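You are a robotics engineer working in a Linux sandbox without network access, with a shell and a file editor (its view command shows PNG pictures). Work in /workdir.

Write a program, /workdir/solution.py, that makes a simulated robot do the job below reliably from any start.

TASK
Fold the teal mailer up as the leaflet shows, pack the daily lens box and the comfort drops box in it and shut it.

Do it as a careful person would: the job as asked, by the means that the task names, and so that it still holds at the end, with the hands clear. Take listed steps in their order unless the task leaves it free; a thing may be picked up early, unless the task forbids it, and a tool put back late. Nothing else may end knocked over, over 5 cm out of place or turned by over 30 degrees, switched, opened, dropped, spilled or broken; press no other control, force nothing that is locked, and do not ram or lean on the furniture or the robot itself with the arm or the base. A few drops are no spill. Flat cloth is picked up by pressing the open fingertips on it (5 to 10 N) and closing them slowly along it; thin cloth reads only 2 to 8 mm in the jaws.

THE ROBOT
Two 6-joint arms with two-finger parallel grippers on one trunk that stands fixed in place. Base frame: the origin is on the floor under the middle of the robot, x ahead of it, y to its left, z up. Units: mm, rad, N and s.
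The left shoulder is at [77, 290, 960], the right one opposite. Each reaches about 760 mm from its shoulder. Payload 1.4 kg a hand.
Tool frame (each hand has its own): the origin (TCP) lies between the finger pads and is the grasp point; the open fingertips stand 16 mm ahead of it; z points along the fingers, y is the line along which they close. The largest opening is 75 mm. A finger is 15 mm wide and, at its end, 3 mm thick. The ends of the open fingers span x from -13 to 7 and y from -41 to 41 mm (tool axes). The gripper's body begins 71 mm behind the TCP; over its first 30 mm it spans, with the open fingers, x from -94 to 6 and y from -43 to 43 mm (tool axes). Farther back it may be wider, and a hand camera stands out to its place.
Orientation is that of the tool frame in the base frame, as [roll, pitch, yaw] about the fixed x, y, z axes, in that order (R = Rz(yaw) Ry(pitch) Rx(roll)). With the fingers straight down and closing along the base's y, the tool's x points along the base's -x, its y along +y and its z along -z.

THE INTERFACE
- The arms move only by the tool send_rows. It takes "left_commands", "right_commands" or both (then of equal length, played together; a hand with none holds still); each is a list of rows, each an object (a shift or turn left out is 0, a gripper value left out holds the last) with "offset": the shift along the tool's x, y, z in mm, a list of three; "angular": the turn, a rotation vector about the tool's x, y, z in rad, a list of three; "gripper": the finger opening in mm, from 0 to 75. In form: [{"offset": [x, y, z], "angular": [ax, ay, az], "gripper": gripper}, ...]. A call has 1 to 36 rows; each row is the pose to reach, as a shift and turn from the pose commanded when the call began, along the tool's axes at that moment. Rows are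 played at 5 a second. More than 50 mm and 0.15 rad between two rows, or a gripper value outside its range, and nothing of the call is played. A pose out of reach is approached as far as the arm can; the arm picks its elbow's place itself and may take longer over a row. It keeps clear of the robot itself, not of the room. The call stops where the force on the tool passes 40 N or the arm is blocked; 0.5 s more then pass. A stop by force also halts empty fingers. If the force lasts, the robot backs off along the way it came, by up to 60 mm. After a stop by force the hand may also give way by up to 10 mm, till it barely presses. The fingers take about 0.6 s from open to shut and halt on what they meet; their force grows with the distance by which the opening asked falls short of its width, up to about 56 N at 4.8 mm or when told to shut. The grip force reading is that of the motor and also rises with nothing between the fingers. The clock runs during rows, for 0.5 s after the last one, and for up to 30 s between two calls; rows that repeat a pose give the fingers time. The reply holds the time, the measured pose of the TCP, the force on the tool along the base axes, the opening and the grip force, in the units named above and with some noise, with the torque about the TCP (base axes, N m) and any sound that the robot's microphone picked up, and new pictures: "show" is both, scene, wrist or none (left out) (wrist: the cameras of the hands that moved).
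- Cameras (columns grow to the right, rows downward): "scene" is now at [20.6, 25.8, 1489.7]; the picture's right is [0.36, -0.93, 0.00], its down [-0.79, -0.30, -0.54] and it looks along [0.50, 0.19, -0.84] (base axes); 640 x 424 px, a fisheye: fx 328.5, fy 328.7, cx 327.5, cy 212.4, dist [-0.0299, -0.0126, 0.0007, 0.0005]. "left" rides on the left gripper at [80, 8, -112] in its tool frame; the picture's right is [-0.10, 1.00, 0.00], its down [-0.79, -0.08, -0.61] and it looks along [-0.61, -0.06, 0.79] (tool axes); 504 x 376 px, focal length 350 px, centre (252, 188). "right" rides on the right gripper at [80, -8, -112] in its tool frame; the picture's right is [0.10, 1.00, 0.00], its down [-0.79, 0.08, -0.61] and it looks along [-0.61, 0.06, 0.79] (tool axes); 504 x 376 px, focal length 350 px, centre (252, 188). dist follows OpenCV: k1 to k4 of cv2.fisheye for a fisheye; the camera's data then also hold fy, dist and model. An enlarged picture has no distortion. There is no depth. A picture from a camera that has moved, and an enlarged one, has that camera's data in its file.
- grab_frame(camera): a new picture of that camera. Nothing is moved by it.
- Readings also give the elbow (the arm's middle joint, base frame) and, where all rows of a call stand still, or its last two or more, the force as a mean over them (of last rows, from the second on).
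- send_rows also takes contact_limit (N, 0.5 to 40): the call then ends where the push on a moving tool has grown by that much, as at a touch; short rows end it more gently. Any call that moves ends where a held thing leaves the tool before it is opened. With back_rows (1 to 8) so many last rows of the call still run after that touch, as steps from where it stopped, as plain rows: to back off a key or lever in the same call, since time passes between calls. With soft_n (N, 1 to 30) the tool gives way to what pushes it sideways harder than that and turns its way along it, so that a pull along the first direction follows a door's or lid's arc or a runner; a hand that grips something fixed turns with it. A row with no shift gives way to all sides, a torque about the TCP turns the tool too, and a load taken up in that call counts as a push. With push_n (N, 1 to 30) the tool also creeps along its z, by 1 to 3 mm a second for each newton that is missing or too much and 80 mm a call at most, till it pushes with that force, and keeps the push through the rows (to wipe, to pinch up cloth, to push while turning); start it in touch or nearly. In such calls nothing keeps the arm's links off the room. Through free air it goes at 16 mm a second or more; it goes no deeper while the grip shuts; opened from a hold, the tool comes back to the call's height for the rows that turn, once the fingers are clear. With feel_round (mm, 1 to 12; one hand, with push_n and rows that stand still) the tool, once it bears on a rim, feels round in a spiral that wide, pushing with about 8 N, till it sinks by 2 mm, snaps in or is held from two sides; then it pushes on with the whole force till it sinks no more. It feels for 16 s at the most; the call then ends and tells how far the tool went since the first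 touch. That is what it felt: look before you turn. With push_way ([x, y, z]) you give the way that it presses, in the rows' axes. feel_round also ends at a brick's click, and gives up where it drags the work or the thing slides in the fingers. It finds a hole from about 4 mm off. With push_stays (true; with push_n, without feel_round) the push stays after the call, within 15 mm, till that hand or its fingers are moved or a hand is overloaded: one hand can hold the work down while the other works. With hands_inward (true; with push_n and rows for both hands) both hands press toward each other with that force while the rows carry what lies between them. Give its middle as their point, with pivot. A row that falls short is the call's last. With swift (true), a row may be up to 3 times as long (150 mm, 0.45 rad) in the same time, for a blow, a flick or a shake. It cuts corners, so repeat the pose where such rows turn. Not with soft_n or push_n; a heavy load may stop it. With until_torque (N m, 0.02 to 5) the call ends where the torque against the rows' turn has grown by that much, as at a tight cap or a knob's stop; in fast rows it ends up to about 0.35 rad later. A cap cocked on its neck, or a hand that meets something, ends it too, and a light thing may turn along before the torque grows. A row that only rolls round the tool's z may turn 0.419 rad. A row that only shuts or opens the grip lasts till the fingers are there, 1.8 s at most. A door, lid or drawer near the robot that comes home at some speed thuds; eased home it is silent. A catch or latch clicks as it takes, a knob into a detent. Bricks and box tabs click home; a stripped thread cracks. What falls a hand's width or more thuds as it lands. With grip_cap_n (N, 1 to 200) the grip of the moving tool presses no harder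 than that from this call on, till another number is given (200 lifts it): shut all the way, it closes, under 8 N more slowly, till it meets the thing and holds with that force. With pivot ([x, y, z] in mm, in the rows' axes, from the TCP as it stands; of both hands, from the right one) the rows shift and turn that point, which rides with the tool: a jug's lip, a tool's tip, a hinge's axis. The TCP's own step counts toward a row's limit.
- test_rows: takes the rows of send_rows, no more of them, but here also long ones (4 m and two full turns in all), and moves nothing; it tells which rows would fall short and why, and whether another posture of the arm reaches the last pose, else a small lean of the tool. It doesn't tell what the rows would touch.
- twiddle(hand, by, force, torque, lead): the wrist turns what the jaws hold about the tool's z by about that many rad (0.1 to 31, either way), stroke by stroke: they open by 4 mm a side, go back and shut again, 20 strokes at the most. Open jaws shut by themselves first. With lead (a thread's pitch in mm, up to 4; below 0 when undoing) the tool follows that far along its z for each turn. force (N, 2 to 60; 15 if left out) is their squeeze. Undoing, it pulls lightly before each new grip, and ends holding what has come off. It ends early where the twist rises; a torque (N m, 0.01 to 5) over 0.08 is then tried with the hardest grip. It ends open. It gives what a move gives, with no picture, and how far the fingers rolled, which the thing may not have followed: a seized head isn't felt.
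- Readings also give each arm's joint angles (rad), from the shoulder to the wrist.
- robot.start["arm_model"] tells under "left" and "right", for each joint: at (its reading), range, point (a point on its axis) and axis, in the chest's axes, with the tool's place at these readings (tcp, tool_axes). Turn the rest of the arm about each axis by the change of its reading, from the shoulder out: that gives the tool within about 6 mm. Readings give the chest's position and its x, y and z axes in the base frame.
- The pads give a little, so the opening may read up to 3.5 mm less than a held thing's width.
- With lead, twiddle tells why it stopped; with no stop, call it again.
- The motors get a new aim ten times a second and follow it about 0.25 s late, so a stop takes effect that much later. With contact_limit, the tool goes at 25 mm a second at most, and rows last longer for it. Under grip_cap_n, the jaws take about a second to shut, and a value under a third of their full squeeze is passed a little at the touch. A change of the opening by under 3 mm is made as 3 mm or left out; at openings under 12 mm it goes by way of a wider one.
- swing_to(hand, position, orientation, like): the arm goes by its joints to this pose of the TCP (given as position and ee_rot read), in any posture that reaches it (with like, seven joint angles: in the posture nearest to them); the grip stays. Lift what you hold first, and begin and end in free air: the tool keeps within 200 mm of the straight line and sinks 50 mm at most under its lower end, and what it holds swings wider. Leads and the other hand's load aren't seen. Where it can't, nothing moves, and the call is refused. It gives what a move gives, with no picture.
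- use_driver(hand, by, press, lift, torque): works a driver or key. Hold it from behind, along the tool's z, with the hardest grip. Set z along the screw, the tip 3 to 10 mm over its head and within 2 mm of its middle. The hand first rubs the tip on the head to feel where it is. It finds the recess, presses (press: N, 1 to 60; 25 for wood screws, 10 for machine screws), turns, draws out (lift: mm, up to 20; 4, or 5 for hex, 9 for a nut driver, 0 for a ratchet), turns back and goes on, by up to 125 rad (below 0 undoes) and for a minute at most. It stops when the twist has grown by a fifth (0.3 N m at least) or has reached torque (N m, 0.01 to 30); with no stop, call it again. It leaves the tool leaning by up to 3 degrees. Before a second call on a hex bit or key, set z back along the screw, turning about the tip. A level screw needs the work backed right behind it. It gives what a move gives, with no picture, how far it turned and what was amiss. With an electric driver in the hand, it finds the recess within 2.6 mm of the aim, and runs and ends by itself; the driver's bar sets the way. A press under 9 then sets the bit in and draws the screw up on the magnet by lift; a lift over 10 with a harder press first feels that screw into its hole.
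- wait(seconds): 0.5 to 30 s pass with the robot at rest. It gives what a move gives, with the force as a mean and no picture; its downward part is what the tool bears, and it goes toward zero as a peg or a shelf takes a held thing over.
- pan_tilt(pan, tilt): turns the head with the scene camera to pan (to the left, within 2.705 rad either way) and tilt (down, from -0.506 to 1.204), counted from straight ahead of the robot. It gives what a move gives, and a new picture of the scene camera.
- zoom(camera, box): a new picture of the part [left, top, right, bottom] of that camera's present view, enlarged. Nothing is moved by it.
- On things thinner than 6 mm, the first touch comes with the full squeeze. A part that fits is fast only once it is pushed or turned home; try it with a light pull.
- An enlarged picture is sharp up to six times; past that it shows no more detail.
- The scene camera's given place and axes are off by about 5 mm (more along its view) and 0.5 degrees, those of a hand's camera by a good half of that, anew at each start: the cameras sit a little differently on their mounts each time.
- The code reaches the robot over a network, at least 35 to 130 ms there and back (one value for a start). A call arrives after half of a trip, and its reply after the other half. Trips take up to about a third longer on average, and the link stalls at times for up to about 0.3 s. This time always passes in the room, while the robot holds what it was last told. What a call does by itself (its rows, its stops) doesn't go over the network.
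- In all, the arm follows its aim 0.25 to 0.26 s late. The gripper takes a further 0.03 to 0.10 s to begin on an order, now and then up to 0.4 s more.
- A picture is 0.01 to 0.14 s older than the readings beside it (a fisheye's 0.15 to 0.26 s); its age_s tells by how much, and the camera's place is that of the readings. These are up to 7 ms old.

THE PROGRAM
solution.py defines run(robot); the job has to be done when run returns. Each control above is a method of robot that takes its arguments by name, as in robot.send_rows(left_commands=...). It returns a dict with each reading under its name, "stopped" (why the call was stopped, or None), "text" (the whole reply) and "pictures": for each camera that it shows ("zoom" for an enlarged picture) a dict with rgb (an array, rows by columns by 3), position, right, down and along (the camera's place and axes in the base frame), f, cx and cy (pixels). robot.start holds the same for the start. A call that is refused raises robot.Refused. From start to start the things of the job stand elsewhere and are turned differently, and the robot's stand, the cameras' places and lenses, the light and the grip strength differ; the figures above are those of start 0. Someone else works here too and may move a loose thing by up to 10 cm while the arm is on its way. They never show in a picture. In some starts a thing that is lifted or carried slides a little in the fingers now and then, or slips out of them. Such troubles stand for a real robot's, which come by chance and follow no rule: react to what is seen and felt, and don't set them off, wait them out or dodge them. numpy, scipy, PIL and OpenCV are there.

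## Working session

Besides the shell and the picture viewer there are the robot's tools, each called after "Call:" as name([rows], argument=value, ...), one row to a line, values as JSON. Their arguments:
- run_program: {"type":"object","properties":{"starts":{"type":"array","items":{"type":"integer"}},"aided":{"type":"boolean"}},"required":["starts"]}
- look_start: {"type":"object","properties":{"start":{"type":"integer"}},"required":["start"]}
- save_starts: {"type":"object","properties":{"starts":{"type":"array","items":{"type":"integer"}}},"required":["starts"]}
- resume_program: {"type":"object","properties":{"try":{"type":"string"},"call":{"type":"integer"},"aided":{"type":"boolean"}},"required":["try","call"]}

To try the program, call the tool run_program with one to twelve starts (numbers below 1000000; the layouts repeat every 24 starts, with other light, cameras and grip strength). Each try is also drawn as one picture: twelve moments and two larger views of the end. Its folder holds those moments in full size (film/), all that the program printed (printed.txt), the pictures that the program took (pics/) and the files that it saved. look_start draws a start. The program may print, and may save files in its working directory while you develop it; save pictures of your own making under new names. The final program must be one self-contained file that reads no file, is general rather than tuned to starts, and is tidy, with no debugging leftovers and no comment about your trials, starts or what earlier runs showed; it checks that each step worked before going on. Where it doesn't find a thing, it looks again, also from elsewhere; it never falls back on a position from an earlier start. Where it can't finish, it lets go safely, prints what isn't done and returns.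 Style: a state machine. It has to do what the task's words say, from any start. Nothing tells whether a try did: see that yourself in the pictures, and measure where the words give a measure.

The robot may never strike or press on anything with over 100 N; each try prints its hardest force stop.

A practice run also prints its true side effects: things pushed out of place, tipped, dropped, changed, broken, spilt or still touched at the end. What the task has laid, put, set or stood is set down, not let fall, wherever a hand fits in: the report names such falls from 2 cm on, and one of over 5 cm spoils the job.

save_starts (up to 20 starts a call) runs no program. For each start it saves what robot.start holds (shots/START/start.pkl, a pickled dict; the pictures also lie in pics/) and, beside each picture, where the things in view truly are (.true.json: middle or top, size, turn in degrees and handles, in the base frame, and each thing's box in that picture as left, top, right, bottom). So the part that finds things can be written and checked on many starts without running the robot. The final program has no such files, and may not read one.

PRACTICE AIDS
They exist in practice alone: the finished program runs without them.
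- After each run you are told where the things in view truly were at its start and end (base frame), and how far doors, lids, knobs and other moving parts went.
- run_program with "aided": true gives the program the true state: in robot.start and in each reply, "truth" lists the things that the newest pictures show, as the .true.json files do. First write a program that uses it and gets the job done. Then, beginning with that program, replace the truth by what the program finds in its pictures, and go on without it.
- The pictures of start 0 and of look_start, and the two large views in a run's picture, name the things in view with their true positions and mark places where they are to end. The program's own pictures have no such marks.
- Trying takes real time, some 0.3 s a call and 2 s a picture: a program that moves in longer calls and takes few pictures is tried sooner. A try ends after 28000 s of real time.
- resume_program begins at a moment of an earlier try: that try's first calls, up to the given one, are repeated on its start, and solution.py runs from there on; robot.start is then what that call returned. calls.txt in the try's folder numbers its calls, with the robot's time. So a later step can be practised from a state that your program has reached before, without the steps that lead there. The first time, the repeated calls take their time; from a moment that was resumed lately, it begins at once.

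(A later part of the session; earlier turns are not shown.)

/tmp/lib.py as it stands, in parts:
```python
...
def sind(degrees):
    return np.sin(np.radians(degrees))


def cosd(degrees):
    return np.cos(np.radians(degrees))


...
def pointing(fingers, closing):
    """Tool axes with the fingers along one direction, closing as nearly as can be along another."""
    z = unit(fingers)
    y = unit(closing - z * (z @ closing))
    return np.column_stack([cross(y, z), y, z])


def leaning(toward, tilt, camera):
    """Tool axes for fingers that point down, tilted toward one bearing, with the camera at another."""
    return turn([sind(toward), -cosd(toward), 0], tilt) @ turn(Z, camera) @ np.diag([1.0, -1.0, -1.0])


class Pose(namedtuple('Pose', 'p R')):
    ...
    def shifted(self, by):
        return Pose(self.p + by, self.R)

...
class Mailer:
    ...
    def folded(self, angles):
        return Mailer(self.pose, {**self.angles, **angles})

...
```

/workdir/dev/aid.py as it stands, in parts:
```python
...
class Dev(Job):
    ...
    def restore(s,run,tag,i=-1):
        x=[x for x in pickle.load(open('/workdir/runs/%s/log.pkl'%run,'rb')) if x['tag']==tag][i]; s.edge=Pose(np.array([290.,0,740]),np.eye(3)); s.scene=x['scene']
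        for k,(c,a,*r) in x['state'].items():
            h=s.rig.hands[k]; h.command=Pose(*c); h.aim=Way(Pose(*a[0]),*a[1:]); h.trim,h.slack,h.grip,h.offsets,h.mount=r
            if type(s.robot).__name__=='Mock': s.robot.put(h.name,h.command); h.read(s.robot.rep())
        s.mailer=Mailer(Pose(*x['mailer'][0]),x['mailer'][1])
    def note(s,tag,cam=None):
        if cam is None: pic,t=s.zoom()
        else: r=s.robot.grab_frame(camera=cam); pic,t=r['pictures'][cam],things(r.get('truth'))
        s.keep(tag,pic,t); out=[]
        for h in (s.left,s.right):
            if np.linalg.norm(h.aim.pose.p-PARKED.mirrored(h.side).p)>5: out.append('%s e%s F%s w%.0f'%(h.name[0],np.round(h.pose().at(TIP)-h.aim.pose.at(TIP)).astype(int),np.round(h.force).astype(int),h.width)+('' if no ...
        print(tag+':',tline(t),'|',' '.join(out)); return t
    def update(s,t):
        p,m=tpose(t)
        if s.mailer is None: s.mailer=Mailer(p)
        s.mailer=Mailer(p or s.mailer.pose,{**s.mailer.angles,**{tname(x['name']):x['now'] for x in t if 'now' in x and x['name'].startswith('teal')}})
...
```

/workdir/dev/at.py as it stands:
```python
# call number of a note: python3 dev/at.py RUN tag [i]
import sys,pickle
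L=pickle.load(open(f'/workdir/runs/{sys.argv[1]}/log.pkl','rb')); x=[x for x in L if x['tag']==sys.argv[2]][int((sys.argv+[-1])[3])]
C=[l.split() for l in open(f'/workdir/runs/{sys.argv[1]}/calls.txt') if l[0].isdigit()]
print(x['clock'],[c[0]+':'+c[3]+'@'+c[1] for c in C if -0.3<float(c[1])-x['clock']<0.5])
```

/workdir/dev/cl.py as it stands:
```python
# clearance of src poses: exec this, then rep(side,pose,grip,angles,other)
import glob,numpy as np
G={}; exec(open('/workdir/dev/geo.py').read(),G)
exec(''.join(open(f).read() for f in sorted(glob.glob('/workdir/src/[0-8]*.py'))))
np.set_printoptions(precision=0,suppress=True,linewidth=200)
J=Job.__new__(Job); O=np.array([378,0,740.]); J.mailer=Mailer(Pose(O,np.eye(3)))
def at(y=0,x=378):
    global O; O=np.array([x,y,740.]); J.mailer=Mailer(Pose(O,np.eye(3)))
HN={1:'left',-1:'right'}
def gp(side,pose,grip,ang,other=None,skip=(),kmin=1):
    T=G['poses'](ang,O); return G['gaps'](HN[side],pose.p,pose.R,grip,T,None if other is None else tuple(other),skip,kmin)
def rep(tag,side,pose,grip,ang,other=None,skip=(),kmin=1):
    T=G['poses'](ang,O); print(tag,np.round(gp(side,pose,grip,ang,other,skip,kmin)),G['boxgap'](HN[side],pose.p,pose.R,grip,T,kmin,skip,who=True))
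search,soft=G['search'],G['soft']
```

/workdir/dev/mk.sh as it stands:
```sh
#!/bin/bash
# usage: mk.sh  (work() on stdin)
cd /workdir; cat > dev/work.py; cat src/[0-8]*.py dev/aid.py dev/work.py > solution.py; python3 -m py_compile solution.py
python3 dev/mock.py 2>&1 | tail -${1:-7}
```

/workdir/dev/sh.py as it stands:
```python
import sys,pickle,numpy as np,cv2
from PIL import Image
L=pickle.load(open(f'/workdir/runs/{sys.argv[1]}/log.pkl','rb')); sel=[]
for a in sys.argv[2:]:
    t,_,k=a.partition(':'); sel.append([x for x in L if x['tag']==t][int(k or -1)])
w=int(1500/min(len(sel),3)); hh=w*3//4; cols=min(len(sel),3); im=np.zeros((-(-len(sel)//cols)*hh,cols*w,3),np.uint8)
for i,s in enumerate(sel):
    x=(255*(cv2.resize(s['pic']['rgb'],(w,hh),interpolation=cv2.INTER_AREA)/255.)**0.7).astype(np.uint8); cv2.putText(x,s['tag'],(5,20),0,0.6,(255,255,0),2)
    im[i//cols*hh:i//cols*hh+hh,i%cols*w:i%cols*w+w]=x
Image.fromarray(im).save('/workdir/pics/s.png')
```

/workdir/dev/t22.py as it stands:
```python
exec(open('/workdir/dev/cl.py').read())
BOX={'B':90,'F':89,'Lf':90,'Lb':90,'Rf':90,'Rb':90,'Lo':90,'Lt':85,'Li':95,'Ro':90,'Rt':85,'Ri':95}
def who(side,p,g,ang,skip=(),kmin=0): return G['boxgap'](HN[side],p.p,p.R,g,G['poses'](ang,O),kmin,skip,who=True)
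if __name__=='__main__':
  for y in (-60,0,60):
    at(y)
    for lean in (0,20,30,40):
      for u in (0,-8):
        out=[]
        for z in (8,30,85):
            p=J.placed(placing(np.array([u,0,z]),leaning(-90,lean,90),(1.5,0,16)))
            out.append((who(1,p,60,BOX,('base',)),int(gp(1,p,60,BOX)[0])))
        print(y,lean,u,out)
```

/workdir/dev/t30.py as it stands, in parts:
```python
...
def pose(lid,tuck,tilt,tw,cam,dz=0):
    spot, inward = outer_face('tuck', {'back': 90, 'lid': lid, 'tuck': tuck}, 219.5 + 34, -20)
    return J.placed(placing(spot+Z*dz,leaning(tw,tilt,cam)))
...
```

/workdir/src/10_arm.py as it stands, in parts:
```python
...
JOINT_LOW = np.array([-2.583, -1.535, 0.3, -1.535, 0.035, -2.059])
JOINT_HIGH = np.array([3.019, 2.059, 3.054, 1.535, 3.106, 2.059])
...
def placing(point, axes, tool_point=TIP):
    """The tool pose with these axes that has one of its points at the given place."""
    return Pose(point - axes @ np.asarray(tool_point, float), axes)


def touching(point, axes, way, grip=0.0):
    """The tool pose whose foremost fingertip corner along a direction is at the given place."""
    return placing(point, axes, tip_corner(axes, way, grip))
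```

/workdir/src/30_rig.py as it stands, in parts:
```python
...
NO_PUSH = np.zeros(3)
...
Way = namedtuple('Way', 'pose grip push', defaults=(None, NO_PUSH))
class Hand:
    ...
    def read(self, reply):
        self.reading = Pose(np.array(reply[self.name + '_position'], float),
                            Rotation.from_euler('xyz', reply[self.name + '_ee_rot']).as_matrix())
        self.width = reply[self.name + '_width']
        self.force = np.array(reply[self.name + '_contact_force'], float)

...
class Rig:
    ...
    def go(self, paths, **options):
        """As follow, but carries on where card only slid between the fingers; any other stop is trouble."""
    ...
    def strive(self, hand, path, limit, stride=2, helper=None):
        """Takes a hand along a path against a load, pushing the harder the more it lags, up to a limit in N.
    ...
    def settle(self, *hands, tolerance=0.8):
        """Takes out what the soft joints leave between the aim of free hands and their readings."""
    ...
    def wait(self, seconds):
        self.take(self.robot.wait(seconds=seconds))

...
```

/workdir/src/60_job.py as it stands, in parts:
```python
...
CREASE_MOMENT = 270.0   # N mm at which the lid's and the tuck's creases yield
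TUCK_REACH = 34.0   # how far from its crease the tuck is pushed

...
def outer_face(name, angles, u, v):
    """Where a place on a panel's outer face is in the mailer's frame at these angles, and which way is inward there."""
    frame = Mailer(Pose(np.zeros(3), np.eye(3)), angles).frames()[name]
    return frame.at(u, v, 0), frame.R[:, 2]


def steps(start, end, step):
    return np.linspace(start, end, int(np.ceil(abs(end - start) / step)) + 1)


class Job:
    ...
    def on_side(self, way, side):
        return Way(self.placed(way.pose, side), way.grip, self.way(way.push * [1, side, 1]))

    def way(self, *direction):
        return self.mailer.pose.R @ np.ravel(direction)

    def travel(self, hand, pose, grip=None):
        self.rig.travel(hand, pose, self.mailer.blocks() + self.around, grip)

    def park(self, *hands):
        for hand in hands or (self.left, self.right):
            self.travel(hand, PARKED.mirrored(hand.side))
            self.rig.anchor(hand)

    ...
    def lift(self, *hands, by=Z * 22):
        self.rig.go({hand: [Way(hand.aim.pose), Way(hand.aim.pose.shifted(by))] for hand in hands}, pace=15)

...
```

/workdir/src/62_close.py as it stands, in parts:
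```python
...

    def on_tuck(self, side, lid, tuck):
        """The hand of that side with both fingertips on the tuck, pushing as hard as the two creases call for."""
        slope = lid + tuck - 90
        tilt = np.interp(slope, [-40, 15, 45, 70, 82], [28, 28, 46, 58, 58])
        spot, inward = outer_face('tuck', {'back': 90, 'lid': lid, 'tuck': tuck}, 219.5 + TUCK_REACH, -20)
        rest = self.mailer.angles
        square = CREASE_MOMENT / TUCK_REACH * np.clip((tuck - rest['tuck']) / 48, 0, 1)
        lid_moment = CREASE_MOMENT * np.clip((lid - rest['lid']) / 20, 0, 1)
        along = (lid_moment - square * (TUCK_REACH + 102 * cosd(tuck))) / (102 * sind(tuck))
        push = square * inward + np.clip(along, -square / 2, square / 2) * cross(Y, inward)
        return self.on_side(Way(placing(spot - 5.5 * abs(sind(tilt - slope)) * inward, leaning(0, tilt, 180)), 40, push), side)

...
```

Call:
resume_program(try="runs/047_start0", call=610, aided=true)

```text
start 0: the program ran to its end; ended at 882 s after 392 calls; force stops 0; side effects: order mailer back is still touched; order mailer flap is still touched; picture: runs/048_start0/film.png
truly, at the start (base frame, mm): teal mailer middle [461.0, -58.0, 741.0], turned -86.0 degrees; daily lens box middle [450.0, 282.0, 750.0], turned 140.0 degrees; teal mailer inside top [465.0, -57.0, 743.0], turned -86.0 degrees; comfort drops box middle [468.0, -362.0, 749.0], turned -164.0 degrees; teal mailer left front ear middle [370.0, 45.0, 741.0], turned to -0.0 degrees (shut 90.0, open 0.0); teal mailer left inner wall middle [448.0, 131.0, 741.0], turned to 0.0 degrees (shut 90.0, open 0.0); teal mailer left wall top middle [450.0, 97.0, 741.0], turned to 0.0 degrees (shut 90.0, open 0.0);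 teal mailer left outer wall middle [453.0, 62.0, 741.0], turned to -0.0 degrees (shut 90.0, open 0.0); teal mailer front wall middle [376.0, -63.0, 741.0], turned to 0.0 degrees (shut 90.0, open 0.0); teal mailer left back ear middle [537.0, 56.0, 741.0], turned to 0.0 degrees (shut 90.0, open 0.0); mailing box middle [617.0, -518.0, 770.0], turned 155.0 degrees; teal mailer back wall middle [546.0, -52.0, 741.0], turned to -0.0 degrees (shut 90.0, open 0.0); teal mailer right front ear middle [384.0, -172.0, 741.0], turned to -0.0 degrees (shut 90.0, open 0.0); teal mailer left lid wing middle [623.0, 53.0, 741.0], turned to 0.0 degrees (shut 90.0, open 0.0); teal mailer right inner wall middle [473.0, -246.0, 741.0], turned to 0.0 degrees (shut 90.0, open 0.0); teal mailer right outer wall middle [469.0, -177.0, 741.0], turned to -0.0 degrees (shut 90.0, open 0.0)
truly, at the end (base frame, mm): daily lens box middle [384.0, -10.0, 753.0], turned 96.0 degrees; teal mailer tuck flap middle [314.0, -20.0, 790.0], turned to 56.6 degrees (shut 90.0, open 0.0); teal mailer back wall middle [435.0, -8.0, 773.0], turned to 90.2 degrees (shut 90.0, open 0.0); teal mailer front wall middle [328.0, -19.0, 773.0], turned to 90.6 degrees (shut 90.0, open 0.0); teal mailer right back ear middle [420.0, -95.0, 772.0], turned to 89.5 degrees (shut 90.0, open 0.0); teal mailer lid middle [383.0, -14.0, 809.0], turned to 85.4 degrees (shut 90.0, open 0.0); teal mailer right lid wing middle [389.0, -91.0, 785.0], turned to 88.9 degrees (shut 90.0, open 0.0); teal mailer right inner wall middle [390.0, -95.0, 775.0], turned to 98.3 degrees (shut 90.0, open 0.0); teal mailer right wall top middle [390.0, -98.0, 805.0], turned to 81.0 degrees (shut 90.0, open 0.0); teal mailer right outer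 wall middle [391.0, -102.0, 773.0], turned to 89.6 degrees (shut 90.0, open 0.0); teal mailer left front ear middle [343.0, 68.0, 771.0], turned to 89.5 degrees (shut 90.0, open 0.0); teal mailer left lid wing middle [374.0, 63.0, 785.0], turned to 88.9 degrees (shut 90.0, open 0.0); teal mailer left wall top middle [373.0, 71.0, 805.0], turned to 81.1 degrees (shut 90.0, open 0.0); teal mailer left inner wall middle [374.0, 67.0, 775.0], turned to 98.2 degrees (shut 90.0, open 0.0); teal mailer left outer wall middle [373.0, 74.0, 773.0], turned to 89.6 degrees (shut 90.0, open 0.0); mailer leaflet middle [864.0, -67.0, 873.0], turned -99.0 degrees
truly, parts that move: teal mailer left front ear turns from 90 (shut) to 0 (open) degrees: -0 at the start, -0 to 89.5 on the way, 89.5 at the end; teal mailer left inner wall turns from 90 (shut) to 0 (open) degrees: 0 at the start, 0 to 98.2 on the way, 98.2 at the end; teal mailer left wall top turns from 90 (shut) to 0 (open) degrees: 0 at the start, 0 to 81.3 on the way, 81.1 at the end; teal mailer left outer wall turns from 90 (shut) to 0 (open) degrees: -0 at the start, -0 to 89.6 on the way, 89.6 at the end; teal mailer front wall turns from 90 (shut) to 0 (open) degrees: 0 at the start, 0 to 91.2 on the way, 90.6 at the end; teal mailer left back ear turns from 90 (shut) to 0 (open) degrees: 0 at the start, 0 to 0 on the way, 0 at the end; teal mailer back wall turns from 90 (shut) to 0 (open) degrees: -0 at the start, -0 to 91.3 on the way, 90.2 at the end; teal mailer right front ear turns from 90 (shut) to 0 (open) degrees: -0 at the start, -0 to 90.9 on the way, 89.5 at the end
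]
sprung: M(384,-14,742) y3 t0 Lw=84 | l e[ 2 -2  2] F[ 3 -1 -2] w0 r e[-2 -2 -2] F[-1 -2 32] w2 P[  0   0 -20]
look: M(385,-12,741) y4 t0 Lw=84 | 
look: M(381,-10,743) y4 t1 Lw=84 lid=-14 | l e[-4  5 -4] F[ 0  0 26] w2 P[  0   0 -20]
20: M(380,-10,745) y5 t4 Lw=84 Rw=14 | l e[-5  4 -4] F[-2  2 28] w2 P[  0   0 -20] r e[-8  1  1] F[ 4 -3 -2] w0 P[-3  1  1]
over: M(381,-10,742) y5 t0 Rw=144 lid=-18 | l e[-4  4 -4] F[-1  2 26] w2 P[  0   0 -20] r e[ 1  1 -1] F[-2 -2  2] w0 P[ 4  2 -3]
sprung: M(381,-10,742) y5 t1 Lw=84 Rw=85 | l e[-4  4 -4] F[-1  0 27] w2 P[  0   0 -20] r e[2 0 1] F[ 2  1 -3] w0
look: M(381,-10,742) y5 t1 Lw=84 Rw=85 | l e[-4  4 -4] F[-1  0 27] w2 P[  0   0 -20] r e[2 0 1] F[ 2  1 -3] w0
pinched: M(381,-10,742) y5 t1 Lw=84 Rw=85 lid=-13 | l e[-4  4 -4] F[ 0  1 26] w2 P[  0   0 -20] r e[ 0  0 -1] F[1 0 1] w2
bent: M(381,-10,741) y5 t0 Lw=84 Rw=85 lid=-20 tuck=99 | l e[-4  4 -4] F[-1  1 27] w2 P[  0   0 -20] r e[2 0 4] F[0 1 8] w2 P[ 0  0 -2]
up: M(381,-10,742) y5 t0 Lw=84 Rw=85 lid=7 tuck=60 | l e[-4  4 -4] F[-1  2 27] w2 P[  0   0 -20] r e[0 1 2] F[ 1 -1  2] w2 P[-1 -1 -2]
look: M(380,-10,741) y5 t0 Lw=84 Rw=85 | 
ready: M(380,-10,741) y5 t0 Lw=84 Rw=85 | 
10,95: M(378,-10,741) y4 t0 Lw=85 Rw=85 lid=26 tuck=72 | l e[0 0 1] F[-5  5  4] w40 P[ 1  0 -6] r e[1 0 0] F[ 0  0 -2] w0 P[0 0 0]
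30,95: M(379,-12,741) y6 t0 Lw=88 Rw=88 lid=47 tuck=72 | l e[1 0 1] F[-3  2  3] w40 P[ 4  0 -6] r e[0 0 0] F[-1  0  0] w0 P[-1  0  0]
47,95: M(379,-12,741) y6 t0 Lw=88 Rw=88 lid=64 tuck=68 | l e[2 0 0] F[-5  4  3] w40 P[ 4  1 -4] r e[-1  0  1] F[-2  2  2] w0 P[-3 -1 -1]
51,110: M(381,-13,745) y6 t4 Lw=89 Rw=89 lid=77 tuck=68 | l e[ 1  0 -1] F[-10  -1   2] w40 P[10  1 -3] r e[ 5  0 -3] F[6 2 1] w0 P[-6 -1 -1]
61,110: M(381,-13,741) y6 t0 Lw=89 Rw=89 lid=84 tuck=61 | l e[-1 -1 -3] F[-10   2   3] w40 P[ 7  1 -2] r e[ 3  0 -1] F[11  1 -2] w0 P[-8  0  0]
66,103: M(382,-14,741) y6 t0 Lw=89 Rw=89 lid=85 tuck=57 | l e[ 3 -2  3] F[-6  3  4] w40 P[ 5  1 -3] r e[ 3  0 -1] F[17  0 -1] w0 P[-9  0  0]
ERR [('work', 1171), ('tuck_in', 1051), ('go', 422), ('follow', 416), ('play', 389)] Trouble("a move would fall short: left hand would fall short: row 2, 3, 4, 5, 6 (row 2: the arm would meet the robot's body; short by 5.0 mm and 0.035 rad; no clear posture reaches the last pose from here; it does with the tool turned by [-0.227, 0.367, -0.297] rad about the base axes)")
err: M(382,-14,741) y6 t0 Lw=89 Rw=89 lid=85 tuck=57 | l e[0 0 0] F[-6  3  4] w40 r e[0 0 0] F[17  0 -1] w0
```

```bash
cd /workdir; head -24 runs/048_start0/printed.txt | cut -c1-220; python3 dev/sh.py 048_start0 packed ready 10,95 47,95 51,110 err
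```

```text
look: M(378,-8,744) y3 t3  | l e[-3  4 -3] F[ 1 -2 26] w2 P[  0   0 -20]
opened: M(378,-8,741) y3 t0 lid=-30 | l e[-2  5 -4] F[ 0  0 24] w2 P[  0   0 -20] r e[-4 -2 -5] F[-3 -2  1] w0 P[ 4  2 -3]
lid: M(378,-8,743) y3 t1 lid=-15 | l e[-2  4 -4] F[ 0  0 24] w2 P[  0   0 -20] r e[-2 -1 -3] F[0 0 2] w0
look: M(381,-11,741) y3 t0  | 
gripped: M(381,-11,741) y3 t0 lid=-14 daily(449,281,750) y141 t0 comfo(468,-362,749) y-164 t0 | l e[ 1 -1  0] F[-1  0  3] w51
over: M(382,-12,741) y2 t0 Lw=2 lid=-14 daily(383,-11,839) y93 t1 comfo(468,-362,749) y-164 t0 | l e[1 0 0] F[-3  4 -2] w51
down: M(382,-12,741) y2 t0 lid=-14 daily(382,-9,753) y93 t0 comfo(468,-362,749) y-164 t0 | l e[0 2 2] F[ 1 -1  6] w51
gripped: M(382,-12,741) y3 t0 Lw=2 lid=-15 daily(382,-9,753) y93 t0 comfo(468,-364,749) y-164 t0 | r e[2 0 0] F[-1  1  4] w44
over: M(385,-10,741) y5 t0 lid=-15 daily(385,-8,753) y96 t0 comfo(379,-15,837) y-86 t2 | r e[-1 -1  0] F[4 4 0] w44
down: M(385,-10,741) y5 t0 lid=-15 daily(385,-8,753) y96 t0 comfo(382,-15,773) y-87 t1 | r e[ 0 -1  3] F[-2  0  4] w44
packed: M(385,-10,741) y5 t0 Lw=2 daily(385,-8,753) y96 t0 comfo(382,-15,772) y-87 t0 | 
look: M(385,-10,741) y5 t0 Lw=2 | 
look: M(381,-12,743) y5 t1  | r e[-4 -3 -2] F[ 0 -1 32] w2 P[  0   0 -20]
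20: M(381,-12,744) y5 t3 Lw=14 lid=-10 | l e[-10  -3  -1] F[ 3  3 -2] w0 P[-3 -1  1] r e[-4 -3 -2] F[-2 -3 34] w2 P[  0   0 -20]
over: M(384,-14,742) y3 t0 Lw=143 lid=-18 | l e[ 0  0 -1] F[-1  2  0] w0 P[ 5 -2 -3] r e[-2 -2 -2] F[-1 -2 32] w2 P[  0   0 -20]
sprung: M(384,-14,742) y3 t0 Lw=84 | l e[ 2 -2  2] F[ 3 -1 -2] w0 r e[-2 -2 -2] F[-1 -2 32] w2 P[  0   0 -20]
look: M(385,-12,741) y4 t0 Lw=84 | 
look: M(381,-10,743) y4 t1 Lw=84 lid=-14 | l e[-4  5 -4] F[ 0  0 26] w2 P[  0   0 -20]
20: M(380,-10,745) y5 t4 Lw=84 Rw=14 | l e[-5  4 -4] F[-2  2 28] w2 P[  0   0 -20] r e[-8  1  1] F[ 4 -3 -2] w0 P[-3  1  1]
over: M(381,-10,742) y5 t0 Rw=144 lid=-18 | l e[-4  4 -4] F[-1  2 26] w2 P[  0   0 -20] r e[ 1  1 -1] F[-2 -2  2] w0 P[ 4  2 -3]
sprung: M(381,-10,742) y5 t1 Lw=84 Rw=85 | l e[-4  4 -4] F[-1  0 27] w2 P[  0   0 -20] r e[2 0 1] F[ 2  1 -3] w0
look: M(381,-10,742) y5 t1 Lw=84 Rw=85 | l e[-4  4 -4] F[-1  0 27] w2 P[  0   0 -20] r e[2 0 1] F[ 2  1 -3] w0
pinched: M(381,-10,742) y5 t1 Lw=84 Rw=85 lid=-13 | l e[-4  4 -4] F[ 0  1 26] w2 P[  0   0 -20] r e[ 0  0 -1] F[1 0 1] w2
bent: M(381,-10,741) y5 t0 Lw=84 Rw=85 lid=-20 tuck=99 | l e[-4  4 -4] F[-1  1 27] w2 P[  0   0 -20] r e[2 0 4] F[0 1 8] w2 P[ 0  0 -2]
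```

View /workdir/pics/s.png

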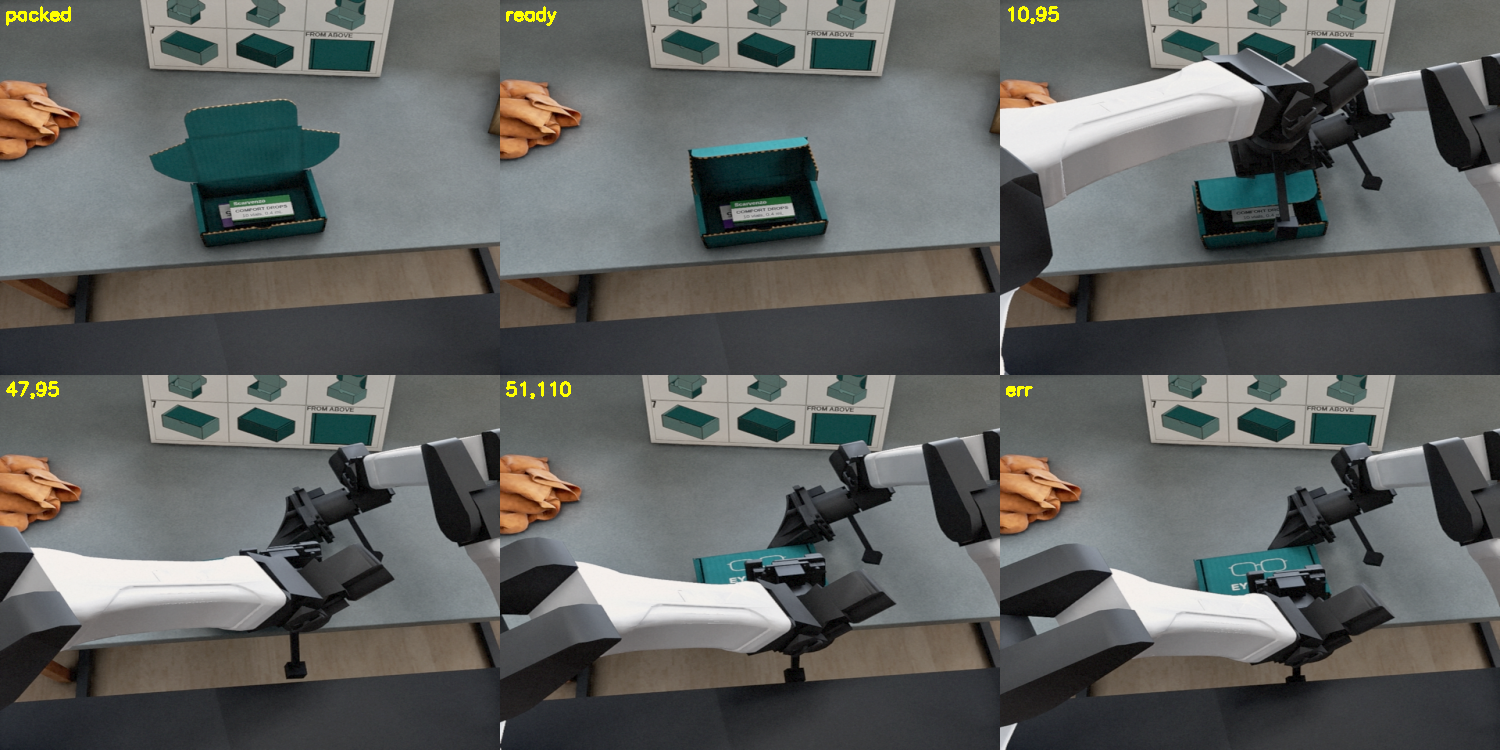

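```bash
cd /workdir; python3 - <<'E'
p='/workdir/src/62_close.py'; s=open(p).read()
a=s.index("    def on_tuck")
s=s[:a]+'''    def astride_corner(self, side, lid, tuck, slack=0.0):
        """The hand of that side with one fingertip on the tuck and the other on the lid, pushing as the creases call for."""
        angles, rest = {'back': 90, 'lid': lid, 'tuck': tuck}, self.mailer.angles
        on_tuck, into_tuck = outer_face('tuck', angles, 219.5 + TUCK_REACH, -15)
        on_lid, into_lid = outer_face('lid', angles, 117.5 + LID_REACH, -15)
        span = on_lid - on_tuck
        tilt = max(np.degrees(np.arctan2(span[2], span[0])), -6)
        grip = min(np.linalg.norm(span) + slack, 75)
        tuck_force = CREASE_MOMENT / TUCK_REACH * np.clip((tuck - rest['tuck']) / 48, 0, 1)
        lid_force = max(CREASE_MOMENT - tuck_force * (TUCK_REACH + 102 * cosd(tuck)), 0) / LID_REACH * (slack < 3)
        return self.on_side(Way(placing(on_tuck, across_lid(tilt), (7, -grip / 2, 16)), grip,
                                tuck_force * into_tuck + lid_force * into_lid), side)

    def on_lid(self, side, lid, tilt, grip):
        """The hand of that side with its far fingertip on the lid."""
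        spot, inward = outer_face('lid', {'back': 90, 'lid': lid}, 117.5 + LID_REACH, -15)
        return self.on_side(Way(placing(spot, across_lid(tilt), (7, grip / 2, 16)), grip, 3.5 * inward), side)

    def behind_back_wall(self, side, against=NO_PUSH):
        """The hand of that side with its fingertips behind the back wall, taking what the table does not take of a push."""
        push = self.mailer.pose.R.T @ against
        return self.on_side(Way(touching(np.array([55.5, 15, 50]), leaning(-97, 68, 180), -X), 0,
                                -X * max(push[0] + 0.15 * push[2], 0)), side)

    def shut_lid(self, side):
        """Swings the lid down with its tuck bent far enough to pass inside the front wall, and presses it home."""
        rig, worker, helper = self.rig, self.rig.hands[side], self.rig.hands[-side]
        lid, tuck = self.mailer.angles['lid'], self.mailer.angles['tuck']
        stop = self.behind_back_wall(-side).pose
        self.travel(helper, stop.shifted(self.way(25, -40 * side, 10)), 0)
        rig.go({helper: [Way(stop.shifted(self.way(8, 0, 0))), Way(stop.shifted(self.way(1, 0, 0)))]}, pace=12)
        self.travel(worker, self.astride_corner(side, lid, tuck, 30).pose.shifted(Z * 25), 75)
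        rig.settle(worker, helper)
        corners = [(lid, tuck, 30), (lid + 10, tuck + 13, 30), (lid + 17, 82, 30), (lid + 19, 94, 24), (lid + 22, 98, 0),
                   (48, 108, 0), (55, 110, 0), (62, 109, 0), (67, 102, 0)]
        for a, b in zip(corners, corners[1:]):
            path = [self.astride_corner(side, *corner) for corner in np.linspace(a, b, int(np.abs(np.subtract(b, a)).max() / 4) + 2)]
            rig.strive(worker, path, 14, helper=[self.behind_back_wall(-side, way.push) for way in path])
            self.note('%d,%d' % b[:2])
        rig.go({worker: [self.on_lid(side, *corner) for corner in ((68, 38, 42), (70, 30, 52), (72, 28, 75))],
                helper: [Way(stop), Way(stop.shifted(self.way(4, 0, 0)))]}, pace=4)
        self.note('in')
        rig.strive(worker, [self.on_lid(side, angle, 26, 75) for angle in steps(74, 91, 3)], 12)
        self.note('pressed')
        rig.wait(12)
        self.lift(worker, by=self.way(-5, 20 * side, 50))
        self.mailer = self.mailer.folded({'lid': 90, 'tuck': 90})
        self.note('shut')
'''
open(p,'w').write(s)
p='/workdir/src/60_job.py'; s=open(p).read()
s=s.replace("""TUCK_REACH = 34.0   # how far from its crease the tuck is pushed""","""TUCK_REACH, LID_REACH = 36.0, 80.0      # how far from their creases tuck and lid are pushed""")
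s=s.replace("""def steps(""",'''def across_lid(tilt, lean=42):
    """Tool axes for the left hand closing across the lid's hinge, tilted toward the back and leaning inward."""
    return pointing([sind(tilt) * cosd(lean), -sind(lean), -cosd(tilt) * cosd(lean)], np.array([cosd(tilt), 0, sind(tilt)]))


def steps(''',1)
open(p,'w').write(s)
E
cat > dev/t31.py <<'E'
exec(open('/workdir/dev/t22.py').read().split("if __name__")[0])
np.set_printoptions(precision=1)
for c in ((0,55,30),(-8,55,30),(10,68,30),(17,82,30),(19,94,24),(22,98,0),(48,108,0),(55,110,0),(62,109,0),(67,102,0),(68,38,42),(70,30,52),(72,28,75),(91,26,75)):
    out=[]
    for y in (-55,0,55):
        at(y); J.mailer=J.mailer.folded({'tuck':55}); w=J.astride_corner(1,*c) if c[0]<68 else J.on_lid(1,*c); P=w.pose; q=G['ik']('left',P.p,P.R)
        if q is None: out.append('--'); continue
        m=np.minimum(q-JOINT_LOW,JOINT_HIGH-q); out.append('j%d %.2f'%(np.argmin(m)+1,m.min()))
        ang=dict(BOX,lid=c[0],T=c[1] if c[0]<68 else 92,Lw=88,Rw=88)
        if y==0: out.append(np.round(gp(1,P,w.grip,ang,J.behind_back_wall(-1).pose)[1:]).astype(int).tolist()); out+=[who(1,P,w.grip,ang,('lid','T')),round(w.grip),w.push,round(np.degrees(np.arctan2(P.R[2,1],P.R[0,1])))]
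    print(c,out)
E
python3 dev/t31.py; python3 dev/at.py 048_start0 ready
dev/mk.sh <<'E'
QUIET=['ear','wall']
def work(d):
    d.restore('048_start0','ready'); d.half=70
    if type(d.robot).__name__!='Mock': d.update(d.note('wrist','left')); d.update(d.note('wrist','right'))
    d.mailer.angles['lid']=0
    d.shut_lid(1); d.park(); d.note('parked'); d.rig.wait(20); d.note('end')
E
```

```text
(0, 55, 30) ['j4 0.55', 'j4 0.57', [258, 212, 23, 89], ('Rw', 68), 75, array([0., 0., 0.]), -6, 'j4 0.53']
(-8, 55, 30) ['j4 0.45', 'j4 0.49', [255, 214, 21, 89], ('Rw', 68), 75, array([0., 0., 0.]), -6, 'j4 0.46']
(10, 68, 30) ['j4 0.71', 'j4 0.71', [254, 197, 31, 86], ('Rw', 64), 75, array([-0.4,  0. , -2. ]), -6, 'j4 0.66']
(17, 82, 30) ['j4 0.81', 'j4 0.80', [236, 181, 31, 83], ('Lw', 60), 75, array([ 0.7,  0. , -4.2]), -6, 'j4 0.75']
(19, 94, 24) ['j4 0.86', 'j4 0.85', [228, 172, 28, 82], ('Lw', 54), 67, array([ 2.4,  0. , -5.6]), -6, 'j4 0.80']
(22, 98, 0) ['j4 0.96', 'j5 0.91', [209, 169, 16, 90], ('Rw', 52), 42, array([ 1.9,  0. , -6.4]), -4, 'j5 0.87']
(48, 108, 0) ['j3 0.88', 'j3 0.70', [118, 123, 13, 94], ('F', 38), 38, array([ 4.9,  0. , -5.2]), 29, 'j3 0.56']
(55, 110, 0) ['j3 0.77', 'j3 0.58', [88, 108, 12, 93], ('F', 26), 38, array([ 5.4,  0. , -4.6]), 38, 'j3 0.42']
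(62, 109, 0) ['j3 0.69', 'j3 0.50', [61, 93, 13, 92], ('F', 14), 38, array([ 5.9,  0. , -3.9]), 44, 'j3 0.32']
(67, 102, 0) ['j3 0.68', 'j3 0.49', [54, 85, 14, 94], ('F', 5), 40, array([ 6.4,  0. , -3.3]), 44, 'j3 0.31']
(68, 38, 42) ['j3 0.73', 'j3 0.53', [69, 89, 17, 95], ('F', 4), 42, array([-1.3,  0. , -3.2]), 38, 'j3 0.36']
(70, 30, 52) ['j3 0.78', 'j3 0.59', [84, 90, 21, 100], ('F', 10), 52, array([-1.2,  0. , -3.3]), 30, 'j3 0.43']
(72, 28, 75) ['j3 0.77', 'j3 0.58', [76, 83, 22, 109], ('F', 31), 75, array([-1.1,  0. , -3.3]), 28, 'j3 0.41']
(91, 26, 75) ['j3 0.76', 'j3 0.56', [66, 63, 29, 111], ('F', 25), 75, array([ 0.1,  0. , -3.5]), 26, 'j3 0.40']
833.3 ['912:swing_to@833.3', '913:zoom@833.4', '914:zoom@833.5', '915:test_rows@833.7']
mock ok 119 calls 55 s; cpu 1.0
```

Call:
resume_program(try="runs/048_start0", call=914, aided=true)

```text
start 0: the program ran to its end; ended at 900 s after 116 calls; force stops 1, the hardest at 41 N; side effects: order mailer flap is still touched; order mailer front is still touched; picture: runs/049_start0/film.png
truly, at the start (base frame, mm): teal mailer middle [461.0, -58.0, 741.0], turned -86.0 degrees; daily lens box middle [450.0, 282.0, 750.0], turned 140.0 degrees; teal mailer inside top [465.0, -57.0, 743.0], turned -86.0 degrees; comfort drops box middle [468.0, -362.0, 749.0], turned -164.0 degrees; teal mailer left front ear middle [370.0, 45.0, 741.0], turned to -0.0 degrees (shut 90.0, open 0.0); teal mailer left inner wall middle [448.0, 131.0, 741.0], turned to 0.0 degrees (shut 90.0, open 0.0); teal mailer left wall top middle [450.0, 97.0, 741.0], turned to 0.0 degrees (shut 90.0, open 0.0); teal mailer left outer wall middle [453.0, 62.0, 741.0], turned to -0.0 degrees (shut 90.0, open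 0.0); teal mailer front wall middle [376.0, -63.0, 741.0], turned to 0.0 degrees (shut 90.0, open 0.0); teal mailer left back ear middle [537.0, 56.0, 741.0], turned to 0.0 degrees (shut 90.0, open 0.0); mailing box middle [617.0, -518.0, 770.0], turned 155.0 degrees; teal mailer back wall middle [546.0, -52.0, 741.0], turned to -0.0 degrees (shut 90.0, open 0.0); teal mailer right front ear middle [384.0, -172.0, 741.0], turned to -0.0 degrees (shut 90.0, open 0.0); teal mailer left lid wing middle [623.0, 53.0, 741.0], turned to 0.0 degrees (shut 90.0, open 0.0); teal mailer right inner wall middle [473.0, -246.0, 741.0], turned to 0.0 degrees (shut 90.0, open 0.0); teal mailer right outer wall middle [469.0, -177.0, 741.0], turned to -0.0 degrees (shut 90.0, open 0.0)
truly, at the end (base frame, mm): teal mailer middle [349.0, -25.0, 741.0], turned -85.0 degrees; teal mailer tuck flap middle [304.0, -29.0, 850.0], turned to 87.0 degrees (shut 90.0, open 0.0); teal mailer lid middle [363.0, -24.0, 838.0], turned to 51.8 degrees (shut 90.0, open 0.0); teal mailer back wall middle [403.0, -21.0, 773.0], turned to 88.9 degrees (shut 90.0, open 0.0); teal mailer front wall middle [294.0, -30.0, 773.0], turned to 88.5 degrees (shut 90.0, open 0.0); teal mailer right lid wing middle [355.0, -103.0, 820.0], turned to 88.1 degrees (shut 90.0, open 0.0); teal mailer right wall top middle [356.0, -110.0, 805.0], turned to 81.0 degrees (shut 90.0, open 0.0); teal mailer right inner wall middle [355.0, -107.0, 775.0], turned to 98.3 degrees (shut 90.0, open 0.0); teal mailer right front ear middle [325.0, -113.0, 772.0], turned to 89.5 degrees (shut 90.0, open 0.0); teal mailer right back ear middle [386.0, -108.0, 772.0], turned to 89.5 degrees (shut 90.0, open 0.0); teal mailer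 right outer wall middle [356.0, -114.0, 773.0], turned to 89.6 degrees (shut 90.0, open 0.0); teal mailer left outer wall middle [342.0, 63.0, 773.0], turned to 89.6 degrees (shut 90.0, open 0.0); mailer leaflet middle [864.0, -67.0, 873.0], turned -99.0 degrees
truly, parts that move: teal mailer left front ear turns from 90 (shut) to 0 (open) degrees: -0 at the start, -0 to -0 on the way, -0 at the end; teal mailer left inner wall turns from 90 (shut) to 0 (open) degrees: 0 at the start, 0 to 98.2 on the way, 98.2 at the end; teal mailer left wall top turns from 90 (shut) to 0 (open) degrees: 0 at the start, 0 to 81.2 on the way, 81.1 at the end; teal mailer left outer wall turns from 90 (shut) to 0 (open) degrees: -0 at the start, -0 to 89.6 on the way, 89.6 at the end; teal mailer front wall turns from 90 (shut) to 0 (open) degrees: 0 at the start, 0 to 91.2 on the way, 88.5 at the end; teal mailer left back ear turns from 90 (shut) to 0 (open) degrees: 0 at the start, 0 to 0 on the way, 0 at the end; teal mailer back wall turns from 90 (shut) to 0 (open) degrees: -0 at the start, -0 to 91.2 on the way, 88.9 at the end; teal mailer right front ear turns from 90 (shut) to 0 (open) degrees: -0 at the start, -0 to 89.5 on the way, 89.5 at the end
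wrist: M(380,-10,741) y5 t0 Lw=84 Rw=85 tuck=54 | 
wrist: M(380,-10,741) y5 t0 Lw=84 Rw=85 tuck=54 | 
10,66: M(376,-10,741) y4 t0 Lw=84 Rw=85 lid=9 tuck=67 | l e[ 0  1 -1] F[ 6 -2  1] w74 P[-1  0 -1] r e[0 0 1] F[ 0  0 -2] w0 P[0 0 0]
17,82: M(376,-10,741) y4 t0 Lw=84 Rw=85 lid=14 tuck=87 | l e[3 1 0] F[-1  1  0] w75 P[ 0  0 -3] r e[0 0 0] F[-1  0  1] w0 P[ 0  0 -1]
19,94: M(376,-10,741) y4 t0 Lw=84 Rw=85 lid=9 tuck=104 | l e[ 1  0 -1] F[ 1 -1  0] w67 P[ 0 -1 -4] r e[0 1 2] F[1 0 0] w0 P[0 1 0]
22,98: M(368,-14,742) y3 t0 Lw=84 Rw=85 lid=12 tuck=113 | l e[ 0  0 -1] F[ 4 -2  1] w42 P[-1 -1 -4] r e[ 0 -1 -2] F[ 2  0 -1] w0 P[-1  0 -1]
48,108: M(360,-18,742) y2 t0 Lw=87 Rw=87 lid=32 tuck=136 | l e[ 3 -1  1] F[ 3 -1  0] w38 P[-1 -1 -2] r e[ 1  0 -1] F[-2  0  0] w0 P[0 0 0]
55,110: M(360,-16,741) y3 t0 Lw=88 Rw=88 lid=40 tuck=140 | l e[5 1 0] F[2 0 2] w38 P[-1  1 -1] r e[-2  0  0] F[ 0 -1  0] w0 P[-1  0 -1]
62,109: M(360,-15,741) y4 t0 Lw=88 Rw=88 lid=46 tuck=141 | l e[8 2 1] F[1 2 4] w38 P[-2  1 -1] r e[0 1 1] F[-2  0  0] w0 P[0 0 0]
67,102: M(358,-16,741) y4 t0 Lw=88 Rw=88 lid=48 tuck=140 | l e[10  2  4] F[1 4 6] w39 P[-3  1 -1] r e[-1  0  0] F[ 1  0 -1] w0 P[-1 -1  0]
in: M(349,-22,742) y4 t0 Lw=88 Rw=88 lid=46 tuck=84 | l e[ 9 -5  6] F[3 2 8] w75 P[-1  0 -3] r e[0 0 1] F[-6  1  1] w0
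SOUND ['stops so far: 1, the hardest at 41 N']
STOP stopped in row 1 (left hand): the force on the tool passed its limit a
ERR [('work', 1166), ('shut_lid', 1065), ('strive', 443), ('go', 427)] Trouble('a move was stopped: stopped in row 1 (left hand): the force on the tool passed its limit at 41 N (the readings are from after the stop); the commanded pose is now the measured one')
err: M(349,-25,741) y5 t0 Lw=88 Rw=88 lid=52 tuck=87 | l e[0 0 0] F[-1 -1  8] w75 r e[0 0 0] F[0 0 0] w0
```

```bash
cd /workdir; python3 dev/sh.py 049_start0 19,94 22,98 48,108 62,109 in err
```

```text
(no output)
```

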